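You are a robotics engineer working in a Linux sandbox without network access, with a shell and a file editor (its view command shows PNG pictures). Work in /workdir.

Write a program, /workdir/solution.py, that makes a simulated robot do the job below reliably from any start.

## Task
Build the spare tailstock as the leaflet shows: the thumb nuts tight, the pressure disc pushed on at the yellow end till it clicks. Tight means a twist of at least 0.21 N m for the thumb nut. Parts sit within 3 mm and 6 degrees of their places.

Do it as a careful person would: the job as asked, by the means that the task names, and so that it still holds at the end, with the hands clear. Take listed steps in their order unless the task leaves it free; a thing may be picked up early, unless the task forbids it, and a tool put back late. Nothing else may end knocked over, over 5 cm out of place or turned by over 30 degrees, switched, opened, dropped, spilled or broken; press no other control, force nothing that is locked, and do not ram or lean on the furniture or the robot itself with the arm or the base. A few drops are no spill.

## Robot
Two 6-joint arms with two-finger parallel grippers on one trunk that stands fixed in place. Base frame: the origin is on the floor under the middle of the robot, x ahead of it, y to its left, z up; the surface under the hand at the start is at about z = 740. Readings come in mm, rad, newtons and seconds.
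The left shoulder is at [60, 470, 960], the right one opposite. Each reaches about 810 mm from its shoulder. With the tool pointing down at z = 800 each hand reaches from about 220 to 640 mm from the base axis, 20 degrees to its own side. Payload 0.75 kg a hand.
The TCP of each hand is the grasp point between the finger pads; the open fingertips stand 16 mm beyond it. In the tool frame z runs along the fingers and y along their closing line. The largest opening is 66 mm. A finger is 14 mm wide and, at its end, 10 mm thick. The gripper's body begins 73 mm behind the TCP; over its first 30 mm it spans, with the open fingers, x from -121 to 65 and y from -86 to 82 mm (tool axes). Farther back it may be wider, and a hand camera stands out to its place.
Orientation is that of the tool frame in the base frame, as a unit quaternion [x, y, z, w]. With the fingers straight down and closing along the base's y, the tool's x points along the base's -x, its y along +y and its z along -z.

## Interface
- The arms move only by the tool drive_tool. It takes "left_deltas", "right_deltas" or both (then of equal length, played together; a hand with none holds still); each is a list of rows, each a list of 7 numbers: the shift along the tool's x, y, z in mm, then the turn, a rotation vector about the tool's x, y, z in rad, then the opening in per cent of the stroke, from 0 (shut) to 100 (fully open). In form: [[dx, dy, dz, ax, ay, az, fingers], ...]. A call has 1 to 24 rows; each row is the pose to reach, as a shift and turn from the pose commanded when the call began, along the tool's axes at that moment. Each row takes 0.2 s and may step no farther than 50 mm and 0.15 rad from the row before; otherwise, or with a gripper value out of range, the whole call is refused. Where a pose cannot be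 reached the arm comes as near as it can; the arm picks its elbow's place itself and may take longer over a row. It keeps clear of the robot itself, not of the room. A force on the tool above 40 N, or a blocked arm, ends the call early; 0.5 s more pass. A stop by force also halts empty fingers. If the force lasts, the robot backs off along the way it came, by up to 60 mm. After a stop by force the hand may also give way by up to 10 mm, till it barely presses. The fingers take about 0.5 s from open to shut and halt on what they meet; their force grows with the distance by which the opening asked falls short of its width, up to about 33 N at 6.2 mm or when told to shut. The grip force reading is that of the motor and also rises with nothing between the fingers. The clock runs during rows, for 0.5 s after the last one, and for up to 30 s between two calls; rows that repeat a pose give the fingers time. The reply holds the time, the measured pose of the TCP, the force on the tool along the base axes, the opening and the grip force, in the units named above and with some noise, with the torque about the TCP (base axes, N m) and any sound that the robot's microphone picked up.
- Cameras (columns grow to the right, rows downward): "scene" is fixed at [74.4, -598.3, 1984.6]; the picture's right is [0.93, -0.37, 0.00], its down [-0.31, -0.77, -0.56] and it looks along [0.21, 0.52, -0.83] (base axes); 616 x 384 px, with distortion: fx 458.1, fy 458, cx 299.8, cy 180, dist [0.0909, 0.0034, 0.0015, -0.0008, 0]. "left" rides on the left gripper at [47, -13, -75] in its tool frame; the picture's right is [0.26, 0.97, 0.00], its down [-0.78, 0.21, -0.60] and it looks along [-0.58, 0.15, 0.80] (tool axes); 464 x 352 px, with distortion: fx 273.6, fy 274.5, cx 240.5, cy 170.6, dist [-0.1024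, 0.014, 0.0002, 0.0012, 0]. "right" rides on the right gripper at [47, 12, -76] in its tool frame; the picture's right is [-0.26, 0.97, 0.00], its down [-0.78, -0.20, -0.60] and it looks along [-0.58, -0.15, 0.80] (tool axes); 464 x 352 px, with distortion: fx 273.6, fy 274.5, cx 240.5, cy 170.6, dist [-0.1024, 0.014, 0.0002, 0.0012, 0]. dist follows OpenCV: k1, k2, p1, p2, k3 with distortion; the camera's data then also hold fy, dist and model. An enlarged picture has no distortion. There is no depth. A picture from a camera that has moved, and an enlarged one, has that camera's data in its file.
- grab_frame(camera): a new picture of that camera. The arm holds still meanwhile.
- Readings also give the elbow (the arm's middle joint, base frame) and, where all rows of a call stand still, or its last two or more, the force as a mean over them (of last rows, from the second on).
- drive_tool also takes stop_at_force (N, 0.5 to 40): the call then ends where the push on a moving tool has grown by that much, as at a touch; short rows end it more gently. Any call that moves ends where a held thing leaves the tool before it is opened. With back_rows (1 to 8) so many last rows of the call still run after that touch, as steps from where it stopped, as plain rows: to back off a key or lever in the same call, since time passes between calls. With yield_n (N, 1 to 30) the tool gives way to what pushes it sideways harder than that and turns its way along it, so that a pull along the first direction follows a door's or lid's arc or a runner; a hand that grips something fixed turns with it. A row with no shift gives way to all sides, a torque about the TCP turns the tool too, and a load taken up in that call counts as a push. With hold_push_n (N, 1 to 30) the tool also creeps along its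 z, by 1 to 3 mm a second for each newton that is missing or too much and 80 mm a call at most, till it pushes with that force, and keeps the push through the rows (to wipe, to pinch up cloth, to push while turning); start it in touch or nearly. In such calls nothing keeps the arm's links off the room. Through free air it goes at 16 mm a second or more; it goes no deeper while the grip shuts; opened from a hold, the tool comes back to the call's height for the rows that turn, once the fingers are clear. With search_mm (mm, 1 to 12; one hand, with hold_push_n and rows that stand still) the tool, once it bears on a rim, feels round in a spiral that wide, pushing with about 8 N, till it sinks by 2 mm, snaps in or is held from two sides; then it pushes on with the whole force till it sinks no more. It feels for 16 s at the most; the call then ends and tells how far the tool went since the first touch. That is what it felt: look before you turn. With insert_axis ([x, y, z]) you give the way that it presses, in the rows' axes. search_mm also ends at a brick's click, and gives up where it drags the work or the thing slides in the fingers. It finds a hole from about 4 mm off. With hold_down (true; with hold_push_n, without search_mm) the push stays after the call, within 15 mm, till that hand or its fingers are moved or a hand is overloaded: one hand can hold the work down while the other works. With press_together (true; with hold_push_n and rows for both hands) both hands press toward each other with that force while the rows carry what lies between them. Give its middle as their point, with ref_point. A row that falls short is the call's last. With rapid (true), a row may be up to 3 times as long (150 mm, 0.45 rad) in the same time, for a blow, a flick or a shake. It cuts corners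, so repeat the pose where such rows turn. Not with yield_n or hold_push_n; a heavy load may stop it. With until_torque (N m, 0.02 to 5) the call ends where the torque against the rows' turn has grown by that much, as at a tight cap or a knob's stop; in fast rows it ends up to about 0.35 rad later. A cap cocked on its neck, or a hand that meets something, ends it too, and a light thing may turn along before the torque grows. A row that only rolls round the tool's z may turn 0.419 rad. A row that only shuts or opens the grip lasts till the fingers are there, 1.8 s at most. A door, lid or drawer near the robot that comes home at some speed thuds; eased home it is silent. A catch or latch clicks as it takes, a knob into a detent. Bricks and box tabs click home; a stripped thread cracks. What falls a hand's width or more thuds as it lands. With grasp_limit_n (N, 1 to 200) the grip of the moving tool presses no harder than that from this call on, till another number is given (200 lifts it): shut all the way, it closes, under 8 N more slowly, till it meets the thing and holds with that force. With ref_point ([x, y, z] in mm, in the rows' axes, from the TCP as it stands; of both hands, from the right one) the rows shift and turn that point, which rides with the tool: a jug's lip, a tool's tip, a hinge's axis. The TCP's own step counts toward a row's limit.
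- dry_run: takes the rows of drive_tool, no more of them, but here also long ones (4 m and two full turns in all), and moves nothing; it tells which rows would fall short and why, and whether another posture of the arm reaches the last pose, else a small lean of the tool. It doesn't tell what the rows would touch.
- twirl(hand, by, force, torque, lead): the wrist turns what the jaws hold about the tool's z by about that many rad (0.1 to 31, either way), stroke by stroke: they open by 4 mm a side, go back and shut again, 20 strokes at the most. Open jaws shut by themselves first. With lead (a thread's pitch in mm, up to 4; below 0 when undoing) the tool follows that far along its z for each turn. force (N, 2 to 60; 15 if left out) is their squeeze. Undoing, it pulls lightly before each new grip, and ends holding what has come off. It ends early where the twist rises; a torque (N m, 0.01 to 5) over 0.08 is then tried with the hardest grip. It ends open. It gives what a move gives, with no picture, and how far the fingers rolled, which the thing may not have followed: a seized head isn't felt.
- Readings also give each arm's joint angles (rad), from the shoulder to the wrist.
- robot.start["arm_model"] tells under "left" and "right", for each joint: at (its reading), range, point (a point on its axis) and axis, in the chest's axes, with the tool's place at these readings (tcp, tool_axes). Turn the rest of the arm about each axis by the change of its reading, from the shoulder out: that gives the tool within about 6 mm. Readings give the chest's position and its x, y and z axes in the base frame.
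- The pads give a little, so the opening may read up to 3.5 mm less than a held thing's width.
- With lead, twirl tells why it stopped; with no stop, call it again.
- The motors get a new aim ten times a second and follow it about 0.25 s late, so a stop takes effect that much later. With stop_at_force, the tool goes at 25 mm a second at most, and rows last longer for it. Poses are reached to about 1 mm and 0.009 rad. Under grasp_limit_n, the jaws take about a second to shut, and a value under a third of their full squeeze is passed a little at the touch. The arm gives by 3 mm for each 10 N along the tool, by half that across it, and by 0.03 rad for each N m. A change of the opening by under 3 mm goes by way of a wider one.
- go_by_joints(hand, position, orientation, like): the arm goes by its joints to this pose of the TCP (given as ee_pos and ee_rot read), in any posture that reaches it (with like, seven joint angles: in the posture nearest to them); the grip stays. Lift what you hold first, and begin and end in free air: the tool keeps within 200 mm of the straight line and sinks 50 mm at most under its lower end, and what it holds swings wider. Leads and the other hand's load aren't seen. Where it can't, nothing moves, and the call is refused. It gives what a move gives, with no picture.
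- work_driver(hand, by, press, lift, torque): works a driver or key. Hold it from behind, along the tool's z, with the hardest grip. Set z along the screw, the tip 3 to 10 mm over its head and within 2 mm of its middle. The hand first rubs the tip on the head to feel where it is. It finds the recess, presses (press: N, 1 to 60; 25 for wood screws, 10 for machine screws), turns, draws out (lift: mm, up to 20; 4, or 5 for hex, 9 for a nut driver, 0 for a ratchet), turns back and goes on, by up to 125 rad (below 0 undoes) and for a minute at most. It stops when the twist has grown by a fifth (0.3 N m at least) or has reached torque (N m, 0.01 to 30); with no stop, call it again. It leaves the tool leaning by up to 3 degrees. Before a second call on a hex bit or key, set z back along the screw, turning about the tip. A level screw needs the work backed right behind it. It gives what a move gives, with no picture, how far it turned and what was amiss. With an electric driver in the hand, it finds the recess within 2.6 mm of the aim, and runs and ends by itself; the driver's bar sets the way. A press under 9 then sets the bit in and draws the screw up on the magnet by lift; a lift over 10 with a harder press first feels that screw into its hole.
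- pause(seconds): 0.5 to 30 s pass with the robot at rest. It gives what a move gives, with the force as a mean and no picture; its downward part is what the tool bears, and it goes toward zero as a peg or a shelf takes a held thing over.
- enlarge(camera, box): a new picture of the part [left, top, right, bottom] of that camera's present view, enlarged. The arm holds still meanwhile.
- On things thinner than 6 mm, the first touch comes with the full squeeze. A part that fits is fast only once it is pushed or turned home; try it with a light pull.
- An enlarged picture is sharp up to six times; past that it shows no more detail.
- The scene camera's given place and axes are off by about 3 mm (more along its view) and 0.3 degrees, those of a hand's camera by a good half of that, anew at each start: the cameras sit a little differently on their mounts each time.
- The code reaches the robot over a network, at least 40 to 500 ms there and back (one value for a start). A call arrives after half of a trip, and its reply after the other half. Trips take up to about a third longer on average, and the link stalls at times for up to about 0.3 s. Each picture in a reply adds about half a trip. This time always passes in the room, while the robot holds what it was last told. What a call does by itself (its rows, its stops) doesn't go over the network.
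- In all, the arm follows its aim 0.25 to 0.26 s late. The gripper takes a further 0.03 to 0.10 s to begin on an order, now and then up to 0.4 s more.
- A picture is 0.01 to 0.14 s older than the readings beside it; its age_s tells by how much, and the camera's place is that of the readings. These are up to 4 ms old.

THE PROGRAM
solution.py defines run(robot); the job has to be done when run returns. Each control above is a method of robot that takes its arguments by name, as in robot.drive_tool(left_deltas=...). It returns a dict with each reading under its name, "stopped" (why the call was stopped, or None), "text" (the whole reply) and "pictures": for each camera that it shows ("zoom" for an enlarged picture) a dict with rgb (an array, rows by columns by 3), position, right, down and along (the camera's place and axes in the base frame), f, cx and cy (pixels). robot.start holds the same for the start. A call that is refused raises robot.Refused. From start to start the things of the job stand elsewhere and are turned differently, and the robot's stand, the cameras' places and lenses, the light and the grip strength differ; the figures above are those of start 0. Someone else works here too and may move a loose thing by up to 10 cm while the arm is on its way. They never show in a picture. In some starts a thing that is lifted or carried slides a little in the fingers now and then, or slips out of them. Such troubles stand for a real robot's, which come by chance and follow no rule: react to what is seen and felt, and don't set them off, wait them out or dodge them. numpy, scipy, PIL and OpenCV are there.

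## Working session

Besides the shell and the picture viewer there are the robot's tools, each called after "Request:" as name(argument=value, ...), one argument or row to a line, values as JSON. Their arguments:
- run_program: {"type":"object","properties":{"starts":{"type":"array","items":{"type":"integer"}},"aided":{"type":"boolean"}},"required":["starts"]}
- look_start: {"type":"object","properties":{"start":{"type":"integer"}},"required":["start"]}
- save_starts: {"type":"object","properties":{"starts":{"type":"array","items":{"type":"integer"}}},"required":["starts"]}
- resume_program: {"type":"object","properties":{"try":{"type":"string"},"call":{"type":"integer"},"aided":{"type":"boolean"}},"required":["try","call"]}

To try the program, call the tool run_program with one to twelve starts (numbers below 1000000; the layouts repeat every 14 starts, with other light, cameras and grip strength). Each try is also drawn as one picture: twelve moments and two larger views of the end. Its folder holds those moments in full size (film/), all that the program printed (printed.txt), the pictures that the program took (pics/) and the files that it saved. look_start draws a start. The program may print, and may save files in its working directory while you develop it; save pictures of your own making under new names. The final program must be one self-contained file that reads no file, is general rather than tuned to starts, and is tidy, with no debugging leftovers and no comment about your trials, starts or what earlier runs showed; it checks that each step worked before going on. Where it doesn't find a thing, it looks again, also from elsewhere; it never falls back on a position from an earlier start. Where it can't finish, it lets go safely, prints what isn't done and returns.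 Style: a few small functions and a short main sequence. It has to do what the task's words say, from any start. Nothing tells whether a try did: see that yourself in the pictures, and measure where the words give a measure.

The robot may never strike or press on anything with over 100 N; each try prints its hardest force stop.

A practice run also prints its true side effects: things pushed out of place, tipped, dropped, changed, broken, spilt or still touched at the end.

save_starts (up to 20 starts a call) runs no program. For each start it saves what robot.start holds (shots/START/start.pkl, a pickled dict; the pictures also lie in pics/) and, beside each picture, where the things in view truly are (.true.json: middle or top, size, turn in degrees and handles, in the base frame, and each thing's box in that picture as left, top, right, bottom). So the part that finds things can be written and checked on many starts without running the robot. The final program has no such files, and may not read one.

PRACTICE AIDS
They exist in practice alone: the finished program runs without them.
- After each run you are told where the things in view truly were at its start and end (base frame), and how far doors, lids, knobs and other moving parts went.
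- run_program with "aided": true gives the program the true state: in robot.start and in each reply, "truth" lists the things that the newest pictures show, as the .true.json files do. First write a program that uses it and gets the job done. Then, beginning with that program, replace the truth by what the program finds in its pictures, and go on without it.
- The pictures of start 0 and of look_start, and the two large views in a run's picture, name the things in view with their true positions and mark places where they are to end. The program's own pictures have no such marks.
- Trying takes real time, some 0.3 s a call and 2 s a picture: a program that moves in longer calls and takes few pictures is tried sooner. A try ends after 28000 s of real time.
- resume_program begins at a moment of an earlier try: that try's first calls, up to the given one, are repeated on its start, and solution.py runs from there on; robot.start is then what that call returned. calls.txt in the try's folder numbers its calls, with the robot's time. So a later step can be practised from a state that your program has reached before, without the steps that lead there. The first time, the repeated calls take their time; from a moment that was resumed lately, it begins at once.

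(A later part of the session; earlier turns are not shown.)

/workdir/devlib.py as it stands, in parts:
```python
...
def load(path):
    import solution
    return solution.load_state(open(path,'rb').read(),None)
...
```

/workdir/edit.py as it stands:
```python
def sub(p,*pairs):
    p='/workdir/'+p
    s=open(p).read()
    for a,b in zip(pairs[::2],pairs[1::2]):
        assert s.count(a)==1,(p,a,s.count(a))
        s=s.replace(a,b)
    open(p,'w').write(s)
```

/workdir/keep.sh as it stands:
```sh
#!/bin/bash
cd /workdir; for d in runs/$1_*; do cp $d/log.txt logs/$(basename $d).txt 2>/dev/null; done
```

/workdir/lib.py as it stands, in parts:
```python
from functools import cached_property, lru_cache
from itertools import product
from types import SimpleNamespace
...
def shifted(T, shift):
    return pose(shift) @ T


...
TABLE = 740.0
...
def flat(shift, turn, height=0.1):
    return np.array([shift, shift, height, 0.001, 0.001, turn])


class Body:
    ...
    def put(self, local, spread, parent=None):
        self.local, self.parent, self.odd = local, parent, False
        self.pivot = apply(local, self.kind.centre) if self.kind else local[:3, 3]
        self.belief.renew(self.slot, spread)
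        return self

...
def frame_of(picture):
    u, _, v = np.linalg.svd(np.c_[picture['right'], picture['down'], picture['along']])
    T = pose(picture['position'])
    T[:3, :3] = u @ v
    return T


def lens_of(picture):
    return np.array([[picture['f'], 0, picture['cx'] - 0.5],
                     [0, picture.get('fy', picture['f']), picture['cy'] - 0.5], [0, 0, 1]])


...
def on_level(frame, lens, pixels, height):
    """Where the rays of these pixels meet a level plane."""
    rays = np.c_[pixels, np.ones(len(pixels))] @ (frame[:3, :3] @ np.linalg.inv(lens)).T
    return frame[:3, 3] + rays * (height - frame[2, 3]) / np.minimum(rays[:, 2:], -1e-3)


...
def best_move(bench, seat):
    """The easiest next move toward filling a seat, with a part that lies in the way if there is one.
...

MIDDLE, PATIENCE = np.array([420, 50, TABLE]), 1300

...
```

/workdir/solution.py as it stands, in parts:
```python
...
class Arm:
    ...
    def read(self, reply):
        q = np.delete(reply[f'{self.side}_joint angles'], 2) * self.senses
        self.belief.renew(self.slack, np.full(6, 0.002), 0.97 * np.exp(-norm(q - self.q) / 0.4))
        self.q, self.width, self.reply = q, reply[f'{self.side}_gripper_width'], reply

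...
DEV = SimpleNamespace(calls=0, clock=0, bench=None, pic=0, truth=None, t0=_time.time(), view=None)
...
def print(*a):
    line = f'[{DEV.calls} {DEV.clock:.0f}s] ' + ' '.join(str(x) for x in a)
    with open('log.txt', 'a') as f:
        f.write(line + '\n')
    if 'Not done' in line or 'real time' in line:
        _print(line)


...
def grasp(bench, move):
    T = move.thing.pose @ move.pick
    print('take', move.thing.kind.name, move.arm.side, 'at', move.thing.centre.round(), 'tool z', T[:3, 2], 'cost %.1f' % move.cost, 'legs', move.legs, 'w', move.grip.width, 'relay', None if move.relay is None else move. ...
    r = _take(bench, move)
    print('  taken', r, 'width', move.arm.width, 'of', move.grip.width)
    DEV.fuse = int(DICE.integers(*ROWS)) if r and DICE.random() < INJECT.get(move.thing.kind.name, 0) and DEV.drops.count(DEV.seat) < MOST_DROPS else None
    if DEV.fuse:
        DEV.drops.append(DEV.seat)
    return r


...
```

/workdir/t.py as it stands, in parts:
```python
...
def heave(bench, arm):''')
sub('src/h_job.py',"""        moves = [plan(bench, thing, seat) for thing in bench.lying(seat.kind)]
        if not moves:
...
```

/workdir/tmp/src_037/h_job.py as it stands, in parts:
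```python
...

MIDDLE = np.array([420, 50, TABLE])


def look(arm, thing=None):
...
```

```bash
cd /workdir; export OMP_NUM_THREADS=1 OPENBLAS_NUM_THREADS=1
cat > t50.py <<'E'
import sys
from devlib import *
import solution as S
S.print=lambda *a:None
fs=sorted(glob.glob('runs/037_start403/s0*.state'),key=lambda f:abs(int(f[-10:-6])-614)); b=load(fs[0]); S.DEV.bench=b
seat=next(s for s in S.SEATS if not s.thing)
rng=np.random.default_rng(0)
for k in range(4):
    m=S.best_move(b,seat); print(k,'cost %.1f'%m.cost,m.legs,m.arm.side,None if m.relay is None else (m.relay[:3,3].round(),m.relay[2,:3]))
    if m.relay is None: break
    seat.relays.append(m.relay@m.end)
    m.thing.put(S.shifted(m.relay@m.end,[*rng.normal(0,2,2),0]),S.flat(2,.03))
E
python3 t50.py
cat > tmp/ed.py <<'E'
from edit import sub
sub('src/h_job.py', "np.array([420, 50, TABLE]), 1300", "np.array([420, 50, TABLE]), 1200",
'''MIDDLE, PATIENCE = np.array([420, 50, TABLE]), 1200
''','''MIDDLE = np.array([420, 50, TABLE])
PATIENCE = 1200  # seconds spent on one seat, after which no part is searched for any longer
''')
sub('src/a_geom.py', '''from functools import cached_property, lru_cache
''', '''"""Build the spare tailstock: blocks, lower shells, spindle, upper shells, caps, thumb nuts and pressure disc.

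Every part is known by its shape, and is found by laying that shape over the pictures. The same fits tell where
the hands truly are. Each part is picked up, set down and gripped anew if need be, slid onto its seat and checked
there. A part that has been moved or has slipped from the fingers is searched for. Lengths are in mm, angles in rad.
"""
from functools import cached_property, lru_cache
''')
E
PYTHONPATH=/workdir python3 tmp/ed.py && ./build.sh && cp lib.py solution.py && python3 -c "import solution" && awk 'length>125' solution.py | wc -l; python3 -m pyflakes solution.py 2>&1 | head; grep -n "open(\|print(" solution.py; rm -rf tmp/src_038; cp -r src tmp/src_038; python3 -c "
import pickle,glob
f=sorted(glob.glob('shots/*/start.pkl'))[0]; print([k for k in pickle.load(open(f,'rb'))])"
```

```text
0 cost 8.5 2 right (array([ 400., -110.,  740.]), array([0., 0., 1.]))
1 cost 4.7 1 left None
1
python3.13: No module named pyflakes
1884:        print(f'Stopped: {trouble}. Not done:', ', '.join(seat.name for seat in SEATS if not seat.thing))
['stopped', 'text', 'clock', 'left_ee_pos', 'left_ee_rot', 'left_wrist_force', 'left_moment', 'left_gripper_width', 'left_finger_force', 'left_joint angles', 'left_elbow', 'right_ee_pos', 'right_ee_rot', 'right_wrist_force', 'right_moment', 'right_gripper_width', 'right_finger_force', 'right_joint angles', 'right_elbow', 'chest position', 'chest axes', 'pictures']
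```

Request:
run_program(
  starts=[416,417,418,419,420,421,422,423,424,425,426,427],
)

```text
start 416: the program ran to its end; ended at 1432 s after 726 calls; force stops 0; side effects: none; picture: runs/038_start416/film.png
truly, at the start (base frame, mm): bearing half middle [566.0, 260.0, 750.0], turned -171.0 degrees; bearing half middle [443.0, -283.0, 750.0], turned -89.0 degrees; bearing block middle [342.0, 213.0, 761.0], turned 85.0 degrees; bearing cap middle [378.0, -131.0, 759.0], turned -83.0 degrees; bearing half middle [313.0, 147.0, 750.0], turned 112.0 degrees; bearing half middle [538.0, -355.0, 750.0], turned -86.0 degrees; bearing block middle [300.0, 388.0, 761.0], turned -89.0 degrees; bearing cap middle [554.0, -261.0, 759.0], turned 180.0 degrees; steel spindle middle [534.0, 31.0, 773.0], turned -178.0 degrees; thumb nut middle [275.0, -136.0, 753.0], turned -69.0 degrees; thumb nut middle [232.0, -244.0, 753.0], turned 79.0 degrees; thumb nut middle [342.0, -317.0, 753.0], turned -72.0 degrees; thumb nut middle [501.0, -425.0, 753.0], turned 54.0 degrees; pressure disc middle [538.0, -130.0, 777.0], turned -176.0 degrees; nut board middle [285.0, -280.0, 748.0], turned -90.0 degrees; spindle rest middle [534.0, -13.0, 755.0], turned -88.0 degrees
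truly, at the end (base frame, mm): bearing half middle [391.0, 51.0, 782.0], turned -90.0 degrees; bearing half middle [391.0, -50.0, 803.0], turned -90.0 degrees; bearing block middle [391.0, -51.0, 777.0], turned -90.0 degrees; bearing cap middle [391.0, 51.0, 817.0], turned -90.0 degrees; bearing half middle [391.0, -51.0, 782.0], turned -90.0 degrees; bearing half middle [391.0, 51.0, 803.0], turned 90.0 degrees; bearing block middle [391.0, 50.0, 777.0], turned -90.0 degrees; bearing cap middle [391.0, -50.0, 817.0], turned -90.0 degrees; steel spindle middle [391.0, -14.0, 792.0], turned 0.0 degrees; thumb nut middle [435.0, 50.0, 825.0], turned -131.0 degrees; thumb nut middle [345.0, -50.0, 825.0], turned 37.0 degrees; thumb nut middle [435.0, -50.0, 825.0], turned 55.0 degrees; thumb nut middle [345.0, 50.0, 825.0], turned -29.0 degrees; pressure disc middle [392.0, -108.0, 792.0], turned -180.0 degrees

start 417: the program ran to its end; ended at 1619 s after 885 calls; force stops 0; side effects: none; picture: runs/038_start417/film.png
truly, at the start (base frame, mm): 
truly, at the end (base frame, mm): bearing half middle [441.0, 49.0, 782.0], turned -90.0 degrees; bearing half middle [441.0, 49.0, 803.0], turned 90.0 degrees; bearing block middle [440.0, 50.0, 777.0], turned -90.0 degrees; bearing cap middle [441.0, 149.0, 817.0], turned -90.0 degrees; bearing half middle [441.0, 150.0, 782.0], turned -90.0 degrees; bearing half middle [441.0, 150.0, 803.0], turned 90.0 degrees; bearing block middle [441.0, 149.0, 777.0], turned -90.0 degrees; bearing cap middle [440.0, 49.0, 817.0], turned 90.0 degrees; steel spindle middle [441.0, 85.0, 792.0], turned 180.0 degrees; thumb nut middle [395.0, 50.0, 825.0], turned -85.0 degrees; thumb nut middle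 [485.0, 50.0, 825.0], turned -105.0 degrees; thumb nut middle [485.0, 150.0, 825.0], turned -140.0 degrees; thumb nut middle [395.0, 150.0, 825.0], turned -63.0 degrees; pressure disc middle [441.0, -9.0, 792.0], turned 180.0 degrees

start 418: the program ran to its end; ended at 2044 s after 963 calls; force stops 1, the hardest at 40 N; side effects: none; picture: runs/038_start418/film.png
truly, at the start (base frame, mm): 
truly, at the end (base frame, mm): bearing half middle [440.0, 200.0, 782.0], turned -90.0 degrees; bearing half middle [440.0, 99.0, 803.0], turned 90.0 degrees; bearing block middle [440.0, 99.0, 777.0], turned -90.0 degrees; bearing cap middle [441.0, 199.0, 817.0], turned 90.0 degrees; bearing half middle [440.0, 99.0, 782.0], turned -90.0 degrees; bearing half middle [440.0, 200.0, 803.0], turned -90.0 degrees; bearing block middle [440.0, 199.0, 777.0], turned 90.0 degrees; bearing cap middle [440.0, 99.0, 817.0], turned 90.0 degrees; steel spindle middle [439.0, 135.0, 792.0], turned 180.0 degrees; thumb nut middle [485.0, 200.0, 825.0], turned -50.0 degrees; thumb nut middle [395.0, 200.0, 825.0], turned -30.0 degrees; thumb nut middle [485.0, 100.0, 825.0], turned -145.0 degrees; thumb nut middle [395.0, 100.0, 825.0], turned 67.0 degrees; pressure disc middle [439.0, 41.0, 792.0], turned 180.0 degrees

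start 419: the program ran to its end; ended at 1576 s after 775 calls; force stops 0; side effects: none; picture: runs/038_start419/film.png
truly, at the start (base frame, mm): 
truly, at the end (base frame, mm): bearing half middle [391.0, 100.0, 782.0], turned -90.0 degrees; bearing half middle [390.0, 0.0, 803.0], turned 90.0 degrees; bearing block middle [390.0, 0.0, 777.0], turned -90.0 degrees; bearing cap middle [391.0, 99.0, 817.0], turned -90.0 degrees; bearing half middle [390.0, -1.0, 782.0], turned 90.0 degrees; bearing half middle [391.0, 100.0, 803.0], turned 90.0 degrees; bearing block middle [391.0, 99.0, 777.0], turned 90.0 degrees; bearing cap middle [389.0, 0.0, 817.0], turned 90.0 degrees; steel spindle middle [390.0, 35.0, 792.0], turned 180.0 degrees; thumb nut middle [435.0, 100.0, 825.0], turned 169.0 degrees; thumb nut middle [345.0, 100.0, 825.0], turned 12.0 degrees; thumb nut middle [435.0, 0.0, 825.0], turned -134.0 degrees; thumb nut middle [345.0, 0.0, 825.0], turned 6.0 degrees; pressure disc middle [390.0, -59.0, 792.0], turned 180.0 degrees

start 420: the program ran to its end; ended at 1748 s after 895 calls; force stops 0; side effects: none; picture: runs/038_start420/film.png
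truly, at the start (base frame, mm): 
truly, at the end (base frame, mm): bearing half middle [441.0, 200.0, 782.0], turned 90.0 degrees; bearing half middle [441.0, 200.0, 803.0], turned 90.0 degrees; bearing block middle [440.0, 99.0, 777.0], turned -90.0 degrees; bearing cap middle [440.0, 99.0, 817.0], turned 90.0 degrees; bearing half middle [440.0, 99.0, 782.0], turned -90.0 degrees; bearing half middle [440.0, 99.0, 803.0], turned 90.0 degrees; bearing block middle [441.0, 199.0, 777.0], turned 90.0 degrees; bearing cap middle [441.0, 199.0, 817.0], turned 90.0 degrees; steel spindle middle [440.0, 135.0, 792.0], turned 180.0 degrees; thumb nut middle [395.0, 100.0, 825.0], turned -16.0 degrees; thumb nut middle [485.0, 100.0, 825.0], turned -95.0 degrees; thumb nut middle [395.0, 200.0, 825.0], turned 104.0 degrees; thumb nut middle [485.0, 200.0, 825.0], turned -86.0 degrees; pressure disc middle [440.0, 41.0, 792.0], turned 180.0 degrees

start 421: the program ran to its end; ended at 1808 s after 882 calls; force stops 0; side effects: none; picture: runs/038_start421/film.png
truly, at the start (base frame, mm): 
truly, at the end (base frame, mm): bearing half middle [441.0, 151.0, 782.0], turned 90.0 degrees; bearing half middle [441.0, 150.0, 803.0], turned 90.0 degrees; bearing block middle [441.0, 151.0, 777.0], turned 90.0 degrees; bearing cap middle [441.0, 49.0, 817.0], turned 90.0 degrees; bearing half middle [440.0, 50.0, 782.0], turned -90.0 degrees; bearing half middle [440.0, 50.0, 803.0], turned -90.0 degrees; bearing block middle [440.0, 50.0, 777.0], turned 90.0 degrees; bearing cap middle [441.0, 150.0, 817.0], turned -90.0 degrees; steel spindle middle [440.0, 85.0, 792.0], turned -180.0 degrees; thumb nut middle [395.0, 150.0, 825.0], turned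 115.0 degrees; thumb nut middle [485.0, 150.0, 825.0], turned 20.0 degrees; thumb nut middle [485.0, 50.0, 825.0], turned -38.0 degrees; thumb nut middle [395.0, 50.0, 825.0], turned -175.0 degrees; pressure disc middle [441.0, -8.0, 792.0], turned -180.0 degrees

start 422: the program ran to its end; ended at 1637 s after 456 calls; force stops 0; side effects: none; picture: runs/038_start422/film.png
truly, at the start (base frame, mm): 
truly, at the end (base frame, mm): 
Stopped: a long search found no part for it. Not done: the spindle, an upper shell, an upper shell, a cap, a cap, a thumb nut, a thumb nut, a thumb nut, a thumb nut, the pressure disc

start 423: the program ran to its end; ended at 1754 s after 897 calls; force stops 0; side effects: none; picture: runs/038_start423/film.png
truly, at the start (base frame, mm): bearing half middle [520.0, 502.0, 750.0], turned -89.0 degrees; bearing half middle [432.0, -196.0, 750.0], turned -113.0 degrees; bearing block middle [341.0, 340.0, 761.0], turned 132.0 degrees; bearing cap middle [540.0, -205.0, 759.0], turned -150.0 degrees; bearing half middle [452.0, 393.0, 750.0], turned -50.0 degrees; bearing half middle [629.0, -196.0, 750.0], turned -85.0 degrees; bearing block middle [415.0, 509.0, 761.0], turned 168.0 degrees; bearing cap middle [550.0, -45.0, 759.0], turned 66.0 degrees; steel spindle middle [601.0, 240.0, 773.0], turned 176.0 degrees; thumb nut middle [428.0, -101.0, 753.0], turned 127.0 degrees; thumb nut middle [324.0, -181.0, 762.0], turned -85.0 degrees; thumb nut middle [320.0, -239.0, 762.0], turned -15.0 degrees; thumb nut middle [362.0, -326.0, 753.0], turned 148.0 degrees; pressure disc middle [589.0, 79.0, 777.0], turned 178.0 degrees; nut board middle [333.0, -180.0, 748.0], turned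 -91.0 degrees; spindle rest middle [596.0, 196.0, 755.0], turned -94.0 degrees
truly, at the end (base frame, mm): bearing half middle [440.0, 100.0, 782.0], turned 89.0 degrees; bearing half middle [440.0, 100.0, 803.0], turned 90.0 degrees; bearing block middle [440.0, 201.0, 777.0], turned 90.0 degrees; bearing cap middle [441.0, 100.0, 817.0], turned -90.0 degrees; bearing half middle [441.0, 200.0, 782.0], turned -90.0 degrees; bearing half middle [441.0, 200.0, 803.0], turned -90.0 degrees; bearing block middle [440.0, 100.0, 777.0], turned -90.0 degrees; bearing cap middle [440.0, 200.0, 817.0], turned -90.0 degrees; steel spindle middle [440.0, 135.0, 792.0], turned 179.0 degrees; thumb nut middle [395.0, 100.0, 825.0], turned 129.0 degrees; thumb nut middle [485.0, 100.0, 825.0], turned -151.0 degrees; thumb nut middle [485.0, 200.0, 825.0], turned -95.0 degrees; thumb nut middle [395.0, 200.0, 825.0], turned 55.0 degrees; pressure disc middle [439.0, 42.0, 792.0], turned 179.0 degrees

start 424: the program ran to its end; ended at 1530 s after 826 calls; force stops 0; side effects: none; picture: runs/038_start424/film.png
truly, at the start (base frame, mm): 
truly, at the end (base frame, mm): bearing half middle [440.0, 150.0, 782.0], turned -90.0 degrees; bearing half middle [440.0, 151.0, 803.0], turned -90.0 degrees; bearing block middle [440.0, 151.0, 777.0], turned -90.0 degrees; bearing cap middle [441.0, 150.0, 817.0], turned -90.0 degrees; bearing half middle [441.0, 250.0, 782.0], turned 90.0 degrees; bearing half middle [441.0, 250.0, 803.0], turned -90.0 degrees; bearing block middle [441.0, 249.0, 777.0], turned -90.0 degrees; bearing cap middle [441.0, 249.0, 817.0], turned 90.0 degrees; steel spindle middle [440.0, 185.0, 792.0], turned 180.0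 degrees; thumb nut middle [395.0, 250.0, 825.0], turned -100.0 degrees; thumb nut middle [485.0, 250.0, 825.0], turned -7.0 degrees; thumb nut middle [485.0, 150.0, 825.0], turned -74.0 degrees; thumb nut middle [395.0, 150.0, 825.0], turned 151.0 degrees; pressure disc middle [440.0, 91.0, 792.0], turned 180.0 degrees

start 425: the program ran to its end; ended at 1510 s after 860 calls; force stops 0; side effects: none; picture: runs/038_start425/film.png
truly, at the start (base frame, mm): bearing half middle [453.0, 308.0, 750.0], turned 15.0 degrees; bearing half middle [385.0, -152.0, 750.0], turned -101.0 degrees; bearing block middle [318.0, 424.0, 761.0], turned -158.0 degrees; bearing cap middle [391.0, -44.0, 759.0], turned -94.0 degrees; bearing half middle [448.0, -236.0, 750.0], turned -108.0 degrees; bearing block middle [496.0, 509.0, 761.0], turned -6.0 degrees; bearing cap middle [495.0, -100.0, 759.0], turned -173.0 degrees; steel spindle middle [541.0, 203.0, 773.0], turned -174.0 degrees; thumb nut middle [256.0, 40.0, 753.0], turned -90.0 degrees; thumb nut middle [285.0, -105.0, 762.0], turned -90.0 degrees; thumb nut middle [347.0, -205.0, 753.0], turned -179.0 degrees; thumb nut middle [351.0, -302.0, 753.0], turned -126.0 degrees; pressure disc middle [559.0, 43.0, 777.0], turned -171.0 degrees; nut board middle [285.0, -130.0, 748.0], turned -90.0 degrees; spindle rest middle [545.0, 159.0, 755.0], turned -84.0 degrees
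truly, at the end (base frame, mm): bearing half middle [390.0, 99.0, 782.0], turned -91.0 degrees; bearing half middle [391.0, 201.0, 803.0], turned 90.0 degrees; bearing block middle [391.0, 200.0, 777.0], turned -90.0 degrees; bearing cap middle [391.0, 99.0, 817.0], turned -90.0 degrees; bearing half middle [391.0, 201.0, 782.0], turned -90.0 degrees; bearing half middle [391.0, 99.0, 803.0], turned 90.0 degrees; bearing block middle [390.0, 99.0, 777.0], turned 90.0 degrees; bearing cap middle [391.0, 201.0, 817.0], turned 90.0 degrees; steel spindle middle [391.0, 136.0, 792.0], turned 179.0 degrees; thumb nut middle [435.0, 200.0, 825.0], turned 117.0 degrees; thumb nut middle [345.0, 200.0, 825.0], turned 27.0 degrees; thumb nut middle [345.0, 100.0, 825.0], turned 112.0 degrees; thumb nut middle [435.0, 100.0, 825.0], turned -88.0 degrees; pressure disc middle [390.0, 42.0, 792.0], turned 179.0 degrees

start 426: the program ran to its end; ended at 1672 s after 881 calls; force stops 0; side effects: none; picture: runs/038_start426/film.png
truly, at the start (base frame, mm): 
truly, at the end (base frame, mm): bearing half middle [390.0, 99.0, 782.0], turned 90.0 degrees; bearing half middle [390.0, 99.0, 803.0], turned 90.0 degrees; bearing block middle [390.0, 200.0, 777.0], turned 90.0 degrees; bearing cap middle [391.0, 199.0, 817.0], turned 90.0 degrees; bearing half middle [391.0, 200.0, 782.0], turned -90.0 degrees; bearing half middle [391.0, 200.0, 803.0], turned 90.0 degrees; bearing block middle [391.0, 99.0, 777.0], turned 90.0 degrees; bearing cap middle [391.0, 99.0, 817.0], turned -90.0 degrees; steel spindle middle [390.0, 135.0, 792.0], turned 180.0 degrees; thumb nut middle [345.0, 100.0, 825.0], turned 138.0 degrees; thumb nut middle [435.0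, 100.0, 825.0], turned -178.0 degrees; thumb nut middle [435.0, 200.0, 825.0], turned 81.0 degrees; thumb nut middle [345.0, 200.0, 825.0], turned 115.0 degrees; pressure disc middle [390.0, 41.0, 792.0], turned 180.0 degrees

start 427: the program ran to its end; ended at 1390 s after 782 calls; force stops 0; side effects: none; picture: runs/038_start427/film.png
truly, at the start (base frame, mm): bearing half middle [559.0, 399.0, 750.0], turned 127.0 degrees; bearing half middle [427.0, -152.0, 750.0], turned -82.0 degrees; bearing block middle [322.0, 499.0, 761.0], turned -158.0 degrees; bearing cap middle [631.0, -231.0, 759.0], turned 17.0 degrees; bearing half middle [459.0, 497.0, 750.0], turned 0.0 degrees; bearing half middle [497.0, -119.0, 750.0], turned -109.0 degrees; bearing block middle [306.0, 275.0, 761.0], turned -36.0 degrees; bearing cap middle [514.0, 30.0, 759.0], turned -79.0 degrees; steel spindle middle [623.0, 234.0, 773.0], turned 179.0 degrees; thumb nut middle [411.0, 4.0, 753.0], turned -173.0 degrees; thumb nut middle [289.0, -59.0, 753.0], turned -113.0 degrees; thumb nut middle [490.0, -55.0, 753.0], turned 101.0 degrees; thumb nut middle [421.0, -218.0, 753.0], turned -135.0 degrees; pressure disc middle [621.0, 73.0, 777.0], turned -178.0 degrees; nut board middle [335.0, -80.0, 748.0], turned -90.0 degrees; spindle rest middle [621.0, 190.0, 755.0], turned -91.0 degrees
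truly, at the end (base frame, mm): bearing half middle [440.0, 150.0, 782.0], turned 90.0 degrees; bearing half middle [440.0, 150.0, 803.0], turned -90.0 degrees; bearing block middle [440.0, 150.0, 777.0], turned -90.0 degrees; bearing cap middle [441.0, 249.0, 817.0], turned -90.0 degrees; bearing half middle [440.0, 250.0, 782.0], turned -90.0 degrees; bearing half middle [440.0, 250.0, 803.0], turned -90.0 degrees; bearing block middle [440.0, 250.0, 777.0], turned 90.0 degrees; bearing cap middle [441.0, 149.0, 817.0], turned -90.0 degrees; steel spindle middle [440.0, 185.0, 792.0], turned 180.0 degrees; thumb nut middle [395.0, 250.0, 825.0], turned -25.0 degrees; thumb nut middle [485.0, 250.0, 825.0], turned -96.0 degrees; thumb nut middle [485.0, 150.0, 825.0], turned -37.0 degrees; thumb nut middle [395.0, 150.0, 825.0], turned 133.0 degrees; pressure disc middle [440.0, 91.0, 792.0], turned 180.0 degrees
```

```bash
cd /workdir; ls runs/038_start422 runs/038_start422/film; ls runs/038_start422/pics | wc -l; head -c 1500 runs/038_start422/calls.txt; echo; grep -n -i "left the tool\|thud\|stopped" runs/038_start422/calls.txt | cut -c1-200 | head -20; grep -c -i "click\|snap" runs/038_start*/calls.txt
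```

```text
runs/038_start422:
calls.txt
film
film.png
pics
printed.txt
solution.py

runs/038_start422/film:
00_0s.png
01_53s.png
02_109s.png
03_156s.png
04_233s.png
05_334s.png
06_536s.png
07_757s.png
08_965s.png
09_1146s.png
10_1428s.png
11_1637s.png
344
1 1.0 s go_by_joints
2 6.7 s drive_tool
3 7.8 s drive_tool
4 9.0 s go_by_joints
5 14.7 s drive_tool
6 17.4 s drive_tool
7 17.7 s enlarge
8 18.8 s enlarge
9 19.2 s enlarge
10 19.7 s enlarge
11 20.2 s enlarge
12 20.6 s enlarge
13 21.1 s enlarge
14 21.7 s enlarge
15 40.4 s drive_tool
16 43.1 s drive_tool
17 43.5 s enlarge
18 47.3 s drive_tool
19 47.8 s enlarge
20 53.3 s drive_tool
21 53.6 s enlarge
22 59.6 s drive_tool
23 62.7 s drive_tool
24 68.4 s drive_tool
25 69.6 s drive_tool
26 69.9 s enlarge
27 73.9 s drive_tool
28 74.2 s enlarge
29 79.7 s drive_tool
30 80.0 s enlarge
31 87.8 s drive_tool
32 88.1 s enlarge
33 93.4 s drive_tool
34 93.8 s enlarge
35 95.9 s drive_tool
36 98.8 s drive_tool
37 100.5 s drive_tool
38 102.5 s drive_tool
39 108.4 s drive_tool
40 108.7 s enlarge
41 110.8 s drive_tool
42 112.9 s drive_tool
43 114.5 s drive_tool
44 116.6 s drive_tool
45 122.9 s drive_tool
46 125.0 s drive_tool
47 130.6 s drive_tool
48 134.4 s drive_tool
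49 134.7 s enlarge
50 138.6 s drive_tool
51 139.0 s enlarge
52 141.4 s drive_tool
53 143.2 s drive_tool
54 144.8 s drive_tool
55 146.9 s drive_tool
56 150.4 s drive_tool
57 150.8 s enlarge
58 153.1 s drive_tool
59 153.4 s enlarge
60 155.6 s drive_tool
61 157.6 s drive_tool
62 159.7 s drive_tool
63 163.0 s drive_tool
64 163.3 s enlarge
65 165.5 s drive_tool
66 167.5 s drive_tool
67 167.8 s enlarge
68 174.3 s drive_tool
69 178.3 s drive_tool
70 184.0 s drive_tool
71 189.6 s drive_tool
72 191.0 s drive_tool
73 191.4 s enlarge
74 194.8 s 
runs/038_start416/calls.txt:0
runs/038_start417/calls.txt:0
runs/038_start418/calls.txt:0
runs/038_start419/calls.txt:0
runs/038_start420/calls.txt:0
runs/038_start421/calls.txt:0
runs/038_start422/calls.txt:0
runs/038_start423/calls.txt:0
runs/038_start424/calls.txt:0
runs/038_start425/calls.txt:0
runs/038_start426/calls.txt:0
runs/038_start427/calls.txt:0
```

View /workdir/runs/038_start422/film.png

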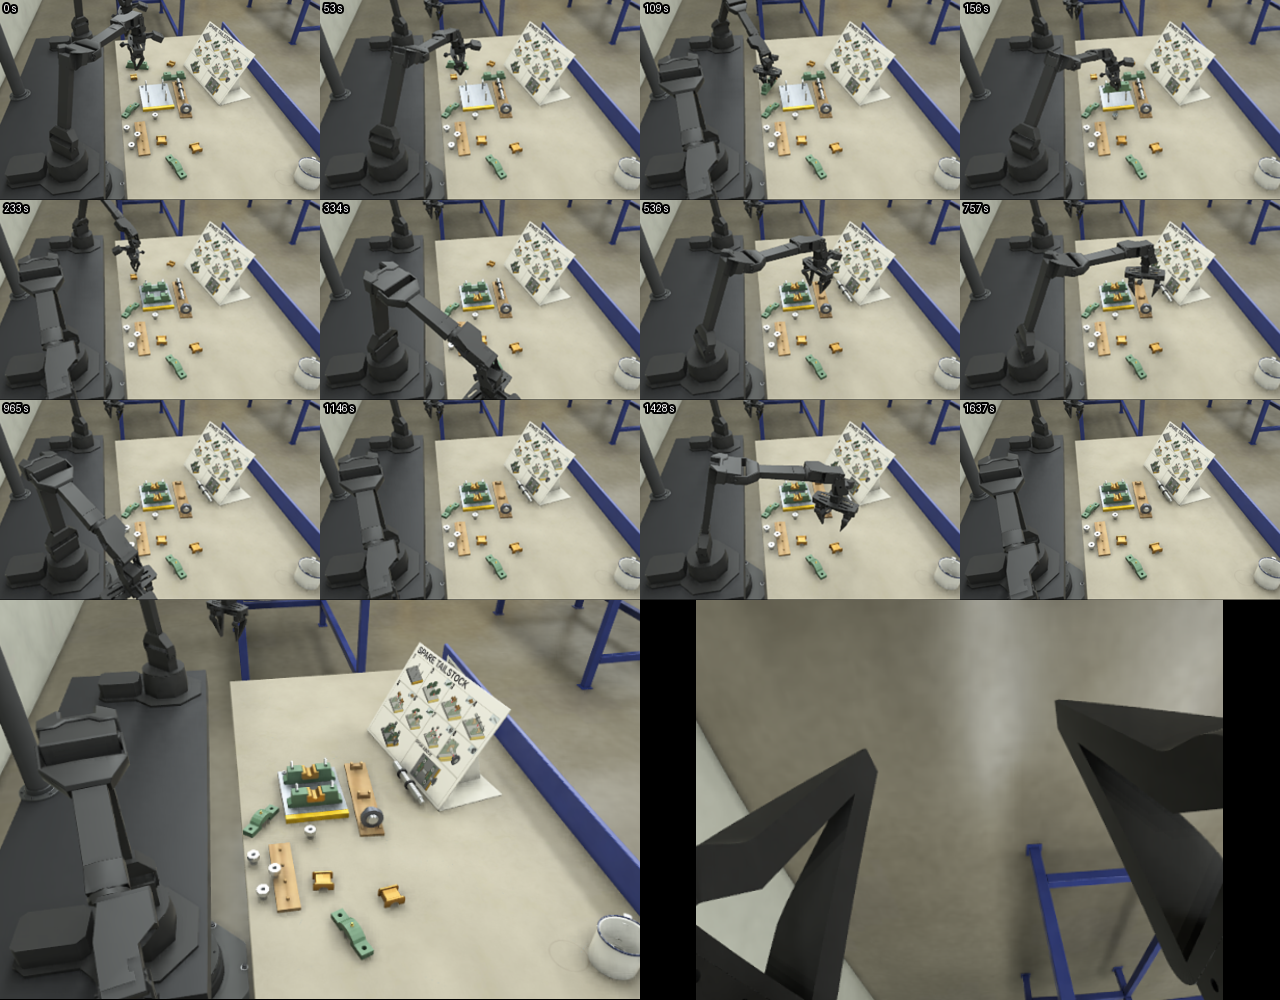

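```bash
cd /workdir; sed -n 135,215p runs/038_start422/calls.txt | awk '{printf "%s:%s:%s  ", $1,$2,substr($4,1,3)} END{print ""}'; ls runs/038_start422/pics | grep png | tr '\n' ' ' | cut -c1-2500; cat runs/038_start422/pics/$(ls runs/038_start422/pics | grep json | sed -n 50p)
```

```text
135:351.4:dri  136:351.7:enl  137:353.7:dri  138:355.6:dri  139:357.3:dri  140:359.8:dri  141:362.0:dri  142:363.1:go_  143:368.7:dri  144:369.0:enl  145:371.9:enl  146:380.1:dri  147:380.4:enl  148:386.4:enl  149:391.7:dri  150:392.1:enl  151:394.2:dri  152:395.8:dri  153:397.4:dri  154:399.4:dri  155:403.2:dri  156:403.5:enl  157:406.3:dri  158:406.6:enl  159:408.9:dri  160:411.0:dri  161:412.8:dri  162:414.9:dri  163:415.2:enl  164:417.1:dri  165:419.1:dri  166:419.5:enl  167:432.4:dri  168:435.4:dri  169:435.7:enl  170:445.6:dri  171:445.9:enl  172:448.3:dri  173:450.1:dri  174:451.8:dri  175:455.6:dri  176:457.8:dri  177:458.9:go_  178:464.6:dri  179:464.9:enl  180:477.5:dri  181:483.1:dri  182:485.4:dri  183:485.7:enl  184:499.1:dri  185:501.3:dri  186:506.4:dri  187:506.7:enl  188:518.9:dri  189:524.6:dri  190:527.7:dri  191:528.1:enl  192:535.8:dri  193:536.1:enl  194:550.3:dri  195:552.0:dri  196:557.7:dri  197:558.7:dri  198:559.1:enl  199:565.4:dri  200:565.7:enl  201:572.5:dri  202:578.2:dri  203:580.5:dri  204:580.9:enl  205:593.0:dri  206:595.3:dri  207:600.8:dri  208:601.1:enl  209:616.0:dri  210:621.5:dri  211:621.9:enl  212:625.2:dri  213:625.6:enl  214:634.9:dri  215:638.1:dri  
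000_left.png 000_right.png 000_scene.png 009_zoom.png 010_zoom.png 011_zoom.png 012_zoom.png 013_zoom.png 015_zoom.png 016_zoom.png 017_zoom.png 021_zoom.png 024_zoom.png 027_zoom.png 034_zoom.png 037_zoom.png 040_zoom.png 043_zoom.png 046_zoom.png 054_zoom.png 066_zoom.png 069_zoom.png 076_zoom.png 078_zoom.png 084_zoom.png 088_zoom.png 096_zoom.png 098_zoom.png 106_zoom.png 108_zoom.png 113_zoom.png 116_zoom.png 119_zoom.png 121_zoom.png 130_zoom.png 140_zoom.png 143_zoom.png 149_zoom.png 151_zoom.png 157_zoom.png 160_zoom.png 166_zoom.png 169_zoom.png 177_zoom.png 178_zoom.png 181_zoom.png 182_zoom.png 184_zoom.png 191_zoom.png 193_zoom.png 199_zoom.png 202_zoom.png 205_zoom.png 208_zoom.png 216_zoom.png 221_zoom.png 226_zoom.png 230_zoom.png 233_zoom.png 238_zoom.png 241_zoom.png 245_zoom.png 250_zoom.png 253_zoom.png 255_zoom.png 259_zoom.png 261_zoom.png 264_zoom.png 265_zoom.png 266_zoom.png 267_zoom.png 268_zoom.png 269_zoom.png 270_zoom.png 271_zoom.png 275_zoom.png 277_zoom.png 279_zoom.png 284_zoom.png 286_zoom.png 292_zoom.png 294_zoom.png 298_zoom.png 300_zoom.png 304_zoom.png 306_zoom.png 309_zoom.png 311_zoom.png 315_zoom.png 316_zoom.png 317_zoom.png 318_zoom.png 319_zoom.png 320_zoom.png 321_zoom.png 322_zoom.png 325_zoom.png 327_zoom.png 329_zoom.png 334_zoom.png 336_zoom.png 340_zoom.png 342_zoom.png 348_zoom.png 350_zoom.png 354_zoom.png 356_zoom.png 360_zoom.png 363_zoom.png 366_zoom.png 367_zoom.png 368_zoom.png 369_zoom.png 370_zoom.png 371_zoom.png 372_zoom.png 373_zoom.png 376_zoom.png 378_zoom.png 379_zoom.png 382_zoom.png 383_zoom.png 385_zoom.png 387_zoom.png 391_zoom.png 396_zoom.png 398_zoom.png 402_zoom.png 404_zoom.png 409_zoom.png 412_zoom.png 415_zoom.png 418_zoom.png 421_zoom.png 423_zoom.png 427_zoom.png 428_zoom.png 429_zoom.png 430_zoom.png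 431_zoom.png 432_zoom.png 433_zoom.png 434_zoom.png 437_zoom.png 439_zoom.png 443_zoom.png 448_zoom.png 450_zoom.png 454_zoom.png 456_zoom.png 461_zoom.png 464_zoom.png 467_zoom.png 470_zoom.png 473_zoom.png 475_zoom.png 478_zoom.png 479_zoom.png 480_zoom.png 481_zoom.png 482_zoom.png 483_zoom.png 484_zoom.png 485_zoom.png 489_zoom.png 491_zoom.png 495_zoom.png 499_zoom.png 501_zoom.png 507_zoom.png 509_zoom.png 513_zoom.png 
{"position": [374.8, 38.5, 892.7], "right": [-0.2849, 0.955, -0.0822], "down": [0.6036, 0.2454, 0.7586], "along": [0.7447, 0.1666, -0.6464], "f": 240.1, "cx": 243.1, "cy": 171.4, "age_s": 0.022}
```

```bash
cd /workdir; cat > sheet.py <<'E'
import sys,cv2,numpy as np,glob,json
d=sys.argv[1]; lo,hi=int(sys.argv[2]),int(sys.argv[3])
fs=[f for f in sorted(glob.glob(f'runs/{d}/pics/*_zoom.png'),key=lambda f:int(f.split('/')[-1].split('_')[0])) if lo<=int(f.split('/')[-1].split('_')[0])<=hi]
ims=[]
for f in fs:
    im=cv2.resize(cv2.imread(f),(348,264)); j=json.load(open(f[:-3]+'json'))
    cv2.putText(im,f.split('/')[-1][:-9]+' '+str([round(v) for v in j['position']]),(3,14),0,.45,(0,0,255),1); ims.append(im)
while len(ims)%5: ims.append(0*ims[0])
cv2.imwrite('tmp/a.png',np.vstack([np.hstack(ims[i:i+5]) for i in range(0,len(ims),5)]))
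E
python3 sheet.py 038_start422 160 262
```

```text
(no output)
```

View /workdir/tmp/a.png

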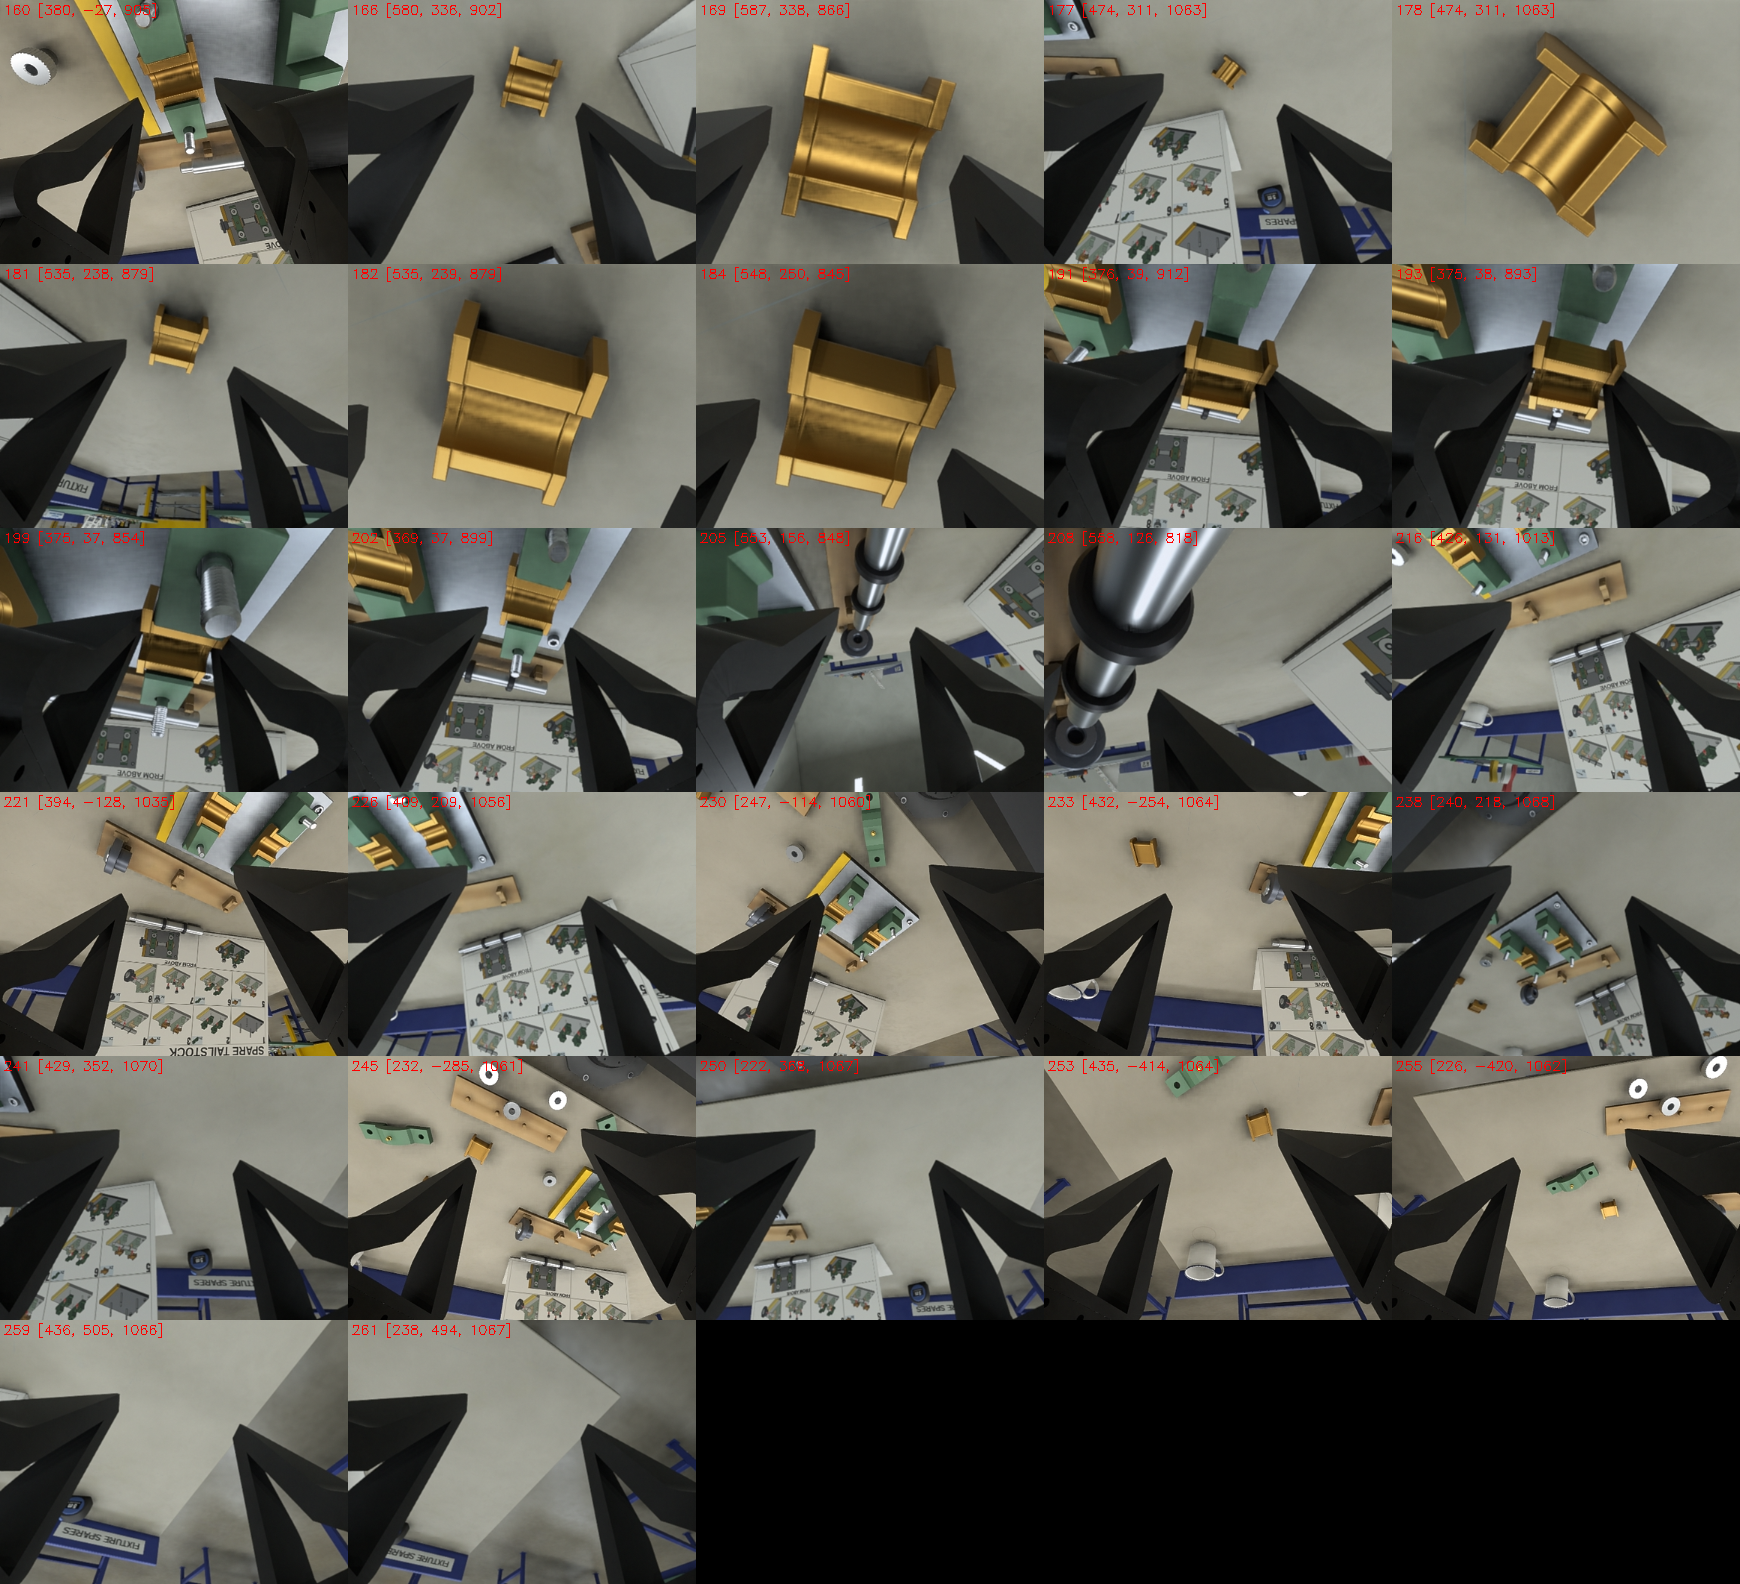

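```bash
cd /workdir; export OMP_NUM_THREADS=1 OPENBLAS_NUM_THREADS=1; ./keep.sh 038 2>/dev/null | tail -1; ls logs | cut -c1-3 | uniq -c | tr '\n' ' '; echo; for r in 030 031 032 033 034 035 036 037; do echo -n "$r inj $(cat logs/${r}_* 2>/dev/null | grep -c INJECT): "; cat logs/${r}_* 2>/dev/null | grep -o "SLIPPED [a-z]*" | sort | uniq -c | tr '\n' ' '; echo; done; grep -A14 "SLIPPED spindle\|SLIPPED disc" logs/*.txt | grep "SLIPPED\|search" | cut -c1-190 | head -50
python3 - <<'E'
import json,numpy as np,cv2
import lib as S
for n,pts in (('226',None),('221',None)):
    j=json.load(open(f'runs/038_start422/pics/{n}_zoom.json')); print(j)
j=json.load(open('runs/038_start422/pics/221_zoom.json')); im=cv2.imread('runs/038_start422/pics/221_zoom.png'); print(im.shape)
k=im.shape[1]/348
print(S.on_level(S.frame_of(j),S.lens_of(j),np.array([[127,916-792],[203,931-792],[165,924-792]])*k,755), S.on_level(S.frame_of(j),S.lens_of(j),np.array([[108,822-792],[98,852-792],[250,885-792]])*k,749))
E
df -h /workdir | tail -1
```

```text
      8 031      12 032      12 033      12 034      12 035       4 036      12 037 
030 inj 0: 
031 inj 0:       3 SLIPPED block       2 SLIPPED cap       4 SLIPPED nut       3 SLIPPED shell 
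032 inj 66:      17 SLIPPED block      15 SLIPPED cap       2 SLIPPED disc      11 SLIPPED nut      22 SLIPPED shell 
033 inj 36:      37 SLIPPED block 
034 inj 0:       1 SLIPPED block       2 SLIPPED nut       2 SLIPPED shell       2 SLIPPED spindle 
035 inj 0:       1 SLIPPED block       2 SLIPPED cap       6 SLIPPED nut 
036 inj 0: 
037 inj 0:       3 SLIPPED block       3 SLIPPED cap       2 SLIPPED nut       2 SLIPPED shell       2 SLIPPED spindle 
logs/032_start2.txt:[1689 4795s] SLIPPED disc from [ 558. -158.  820.] at [ 438. -166.  807.] w 65.9 rows 10
logs/032_start2.txt-[1697 4804s] search [ 438. -166.  740.] [('disc', (array([ 434., -227.,  758.]), 1.0))]
logs/032_start2.txt:[1723 4914s] SLIPPED disc from [296. -89. 807.] at [ 324. -100.  896.] w 66.1 rows 30
logs/032_start2.txt-[1730 4920s] search [ 324. -100.  740.] [('disc', (array([ 314., -100.,  761.]), -0.5))]
logs/034_start310.txt:[174 432s] SLIPPED spindle from [571.  23. 776.] at [546.  91. 816.] w 0.2 rows 26
logs/034_start310.txt-[182 443s] search [546.  91. 740.] [('spindle', (array([572.,  28., 773.]), -0.0))]
logs/034_start310.txt:[193 491s] SLIPPED spindle from [571.  38. 777.] at [467. 232. 865.] w 0.0 rows 23
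logs/037_start320.txt:[124 301s] SLIPPED spindle from [599. 200. 780.] at [624. 202. 813.] w 0.0 rows 22
logs/037_start320.txt-[133 314s] search [624. 202. 740.] [('spindle', (array([622., 185., 773.]), -0.0))]
logs/037_start408.txt:[220 627s] SLIPPED spindle from [571.  24. 777.] at [544. 102. 814.] w 0.0 rows 23
logs/037_start408.txt-[228 638s] search [544. 102. 740.] [('spindle', (array([576.,  36., 773.]), 0.0))]
{'position': [409.4, 208.6, 1056.2], 'right': [0.2753, 0.9595, -0.0593], 'down': [0.7375, -0.1712, 0.6534], 'along': [0.6167, -0.2236, -0.7547], 'f': 240.1, 'cx': 243.1, 'cy': 171.4, 'age_s': 0.026}
{'position': [393.7, -127.7, 1035.0], 'right': [-0.4096, 0.9111, 0.0453], 'down': [0.601, 0.2322, 0.7647], 'along': [0.6863, 0.3405, -0.6427], 'f': 240.1, 'cx': 243.1, 'cy': 171.4, 'age_s': 0.035}
(354, 464, 3)
[[ 724.8075754  -103.99942897  755.        ]
 [ 713.02872168   90.52068404  755.        ]
 [ 721.14051733  -12.43133487  755.        ]] [[ 533.43704035 -170.20923816  749.        ]
 [ 588.60422468 -179.35232551  749.        ]
 [ 546.51234925  108.28036794  749.        ]]
/dev/vda        252G   14G   68G  17% /
```

```bash
cd /workdir; cmp solution.py runs/038_start416/solution.py && echo same file; python3 - <<'E'
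import glob,json,cv2,numpy as np
ims=[]
for s in range(416,428):
    d=f'runs/038_start{s}'
    fs=sorted(glob.glob(d+'/pics/*_zoom.json'),key=lambda f:int(f.split('/')[-1].split('_')[0]))
    z=[(int(f.split('/')[-1].split('_')[0]),json.load(open(f))['position']) for f in fs]
    ev=[(z[i][0],z[i-1][0],round(z[i-1][1][2])) for i in range(1,len(z)) if 1000<z[i][1][2]<1200 and z[i-1][1][2]<1000]
    print(s,'printed:',repr(open(d+'/printed.txt').read()[:60]),'searches begin (pic, previous pic, its height):',ev)
    f=cv2.imread(d+'/film.png'); im=f[600:1000,0:640].copy(); cv2.putText(im,str(s),(5,25),0,.9,(0,0,255),2); ims.append(im)
cv2.imwrite('tmp/a.png',np.vstack([np.hstack(ims[i:i+3]) for i in range(0,12,3)]))
E
```

```text
same file
416 printed: '' searches begin (pic, previous pic, its height): [(628, 599, 920), (752, 744, 892)]
417 printed: '' searches begin (pic, previous pic, its height): [(32, 26, 986)]
418 printed: '' searches begin (pic, previous pic, its height): [(31, 25, 978), (49, 41, 859), (336, 328, 875), (432, 423, 874)]
419 printed: '' searches begin (pic, previous pic, its height): []
420 printed: '' searches begin (pic, previous pic, its height): [(32, 26, 969)]
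421 printed: '' searches begin (pic, previous pic, its height): [(33, 27, 978)]
422 printed: 'Stopped: a long search found no part for it. Not done: the s' searches begin (pic, previous pic, its height): [(177, 169, 866), (216, 208, 818), (387, 385, 971), (439, 437, 994), (491, 489, 994)]
423 printed: '' searches begin (pic, previous pic, its height): [(30, 24, 975)]
424 printed: '' searches begin (pic, previous pic, its height): [(31, 25, 954), (260, 252, 875), (448, 435, 858)]
425 printed: '' searches begin (pic, previous pic, its height): [(32, 25, 992), (262, 253, 864)]
426 printed: '' searches begin (pic, previous pic, its height): [(32, 25, 983), (620, 618, 905)]
427 printed: '' searches begin (pic, previous pic, its height): [(33, 26, 955)]
```

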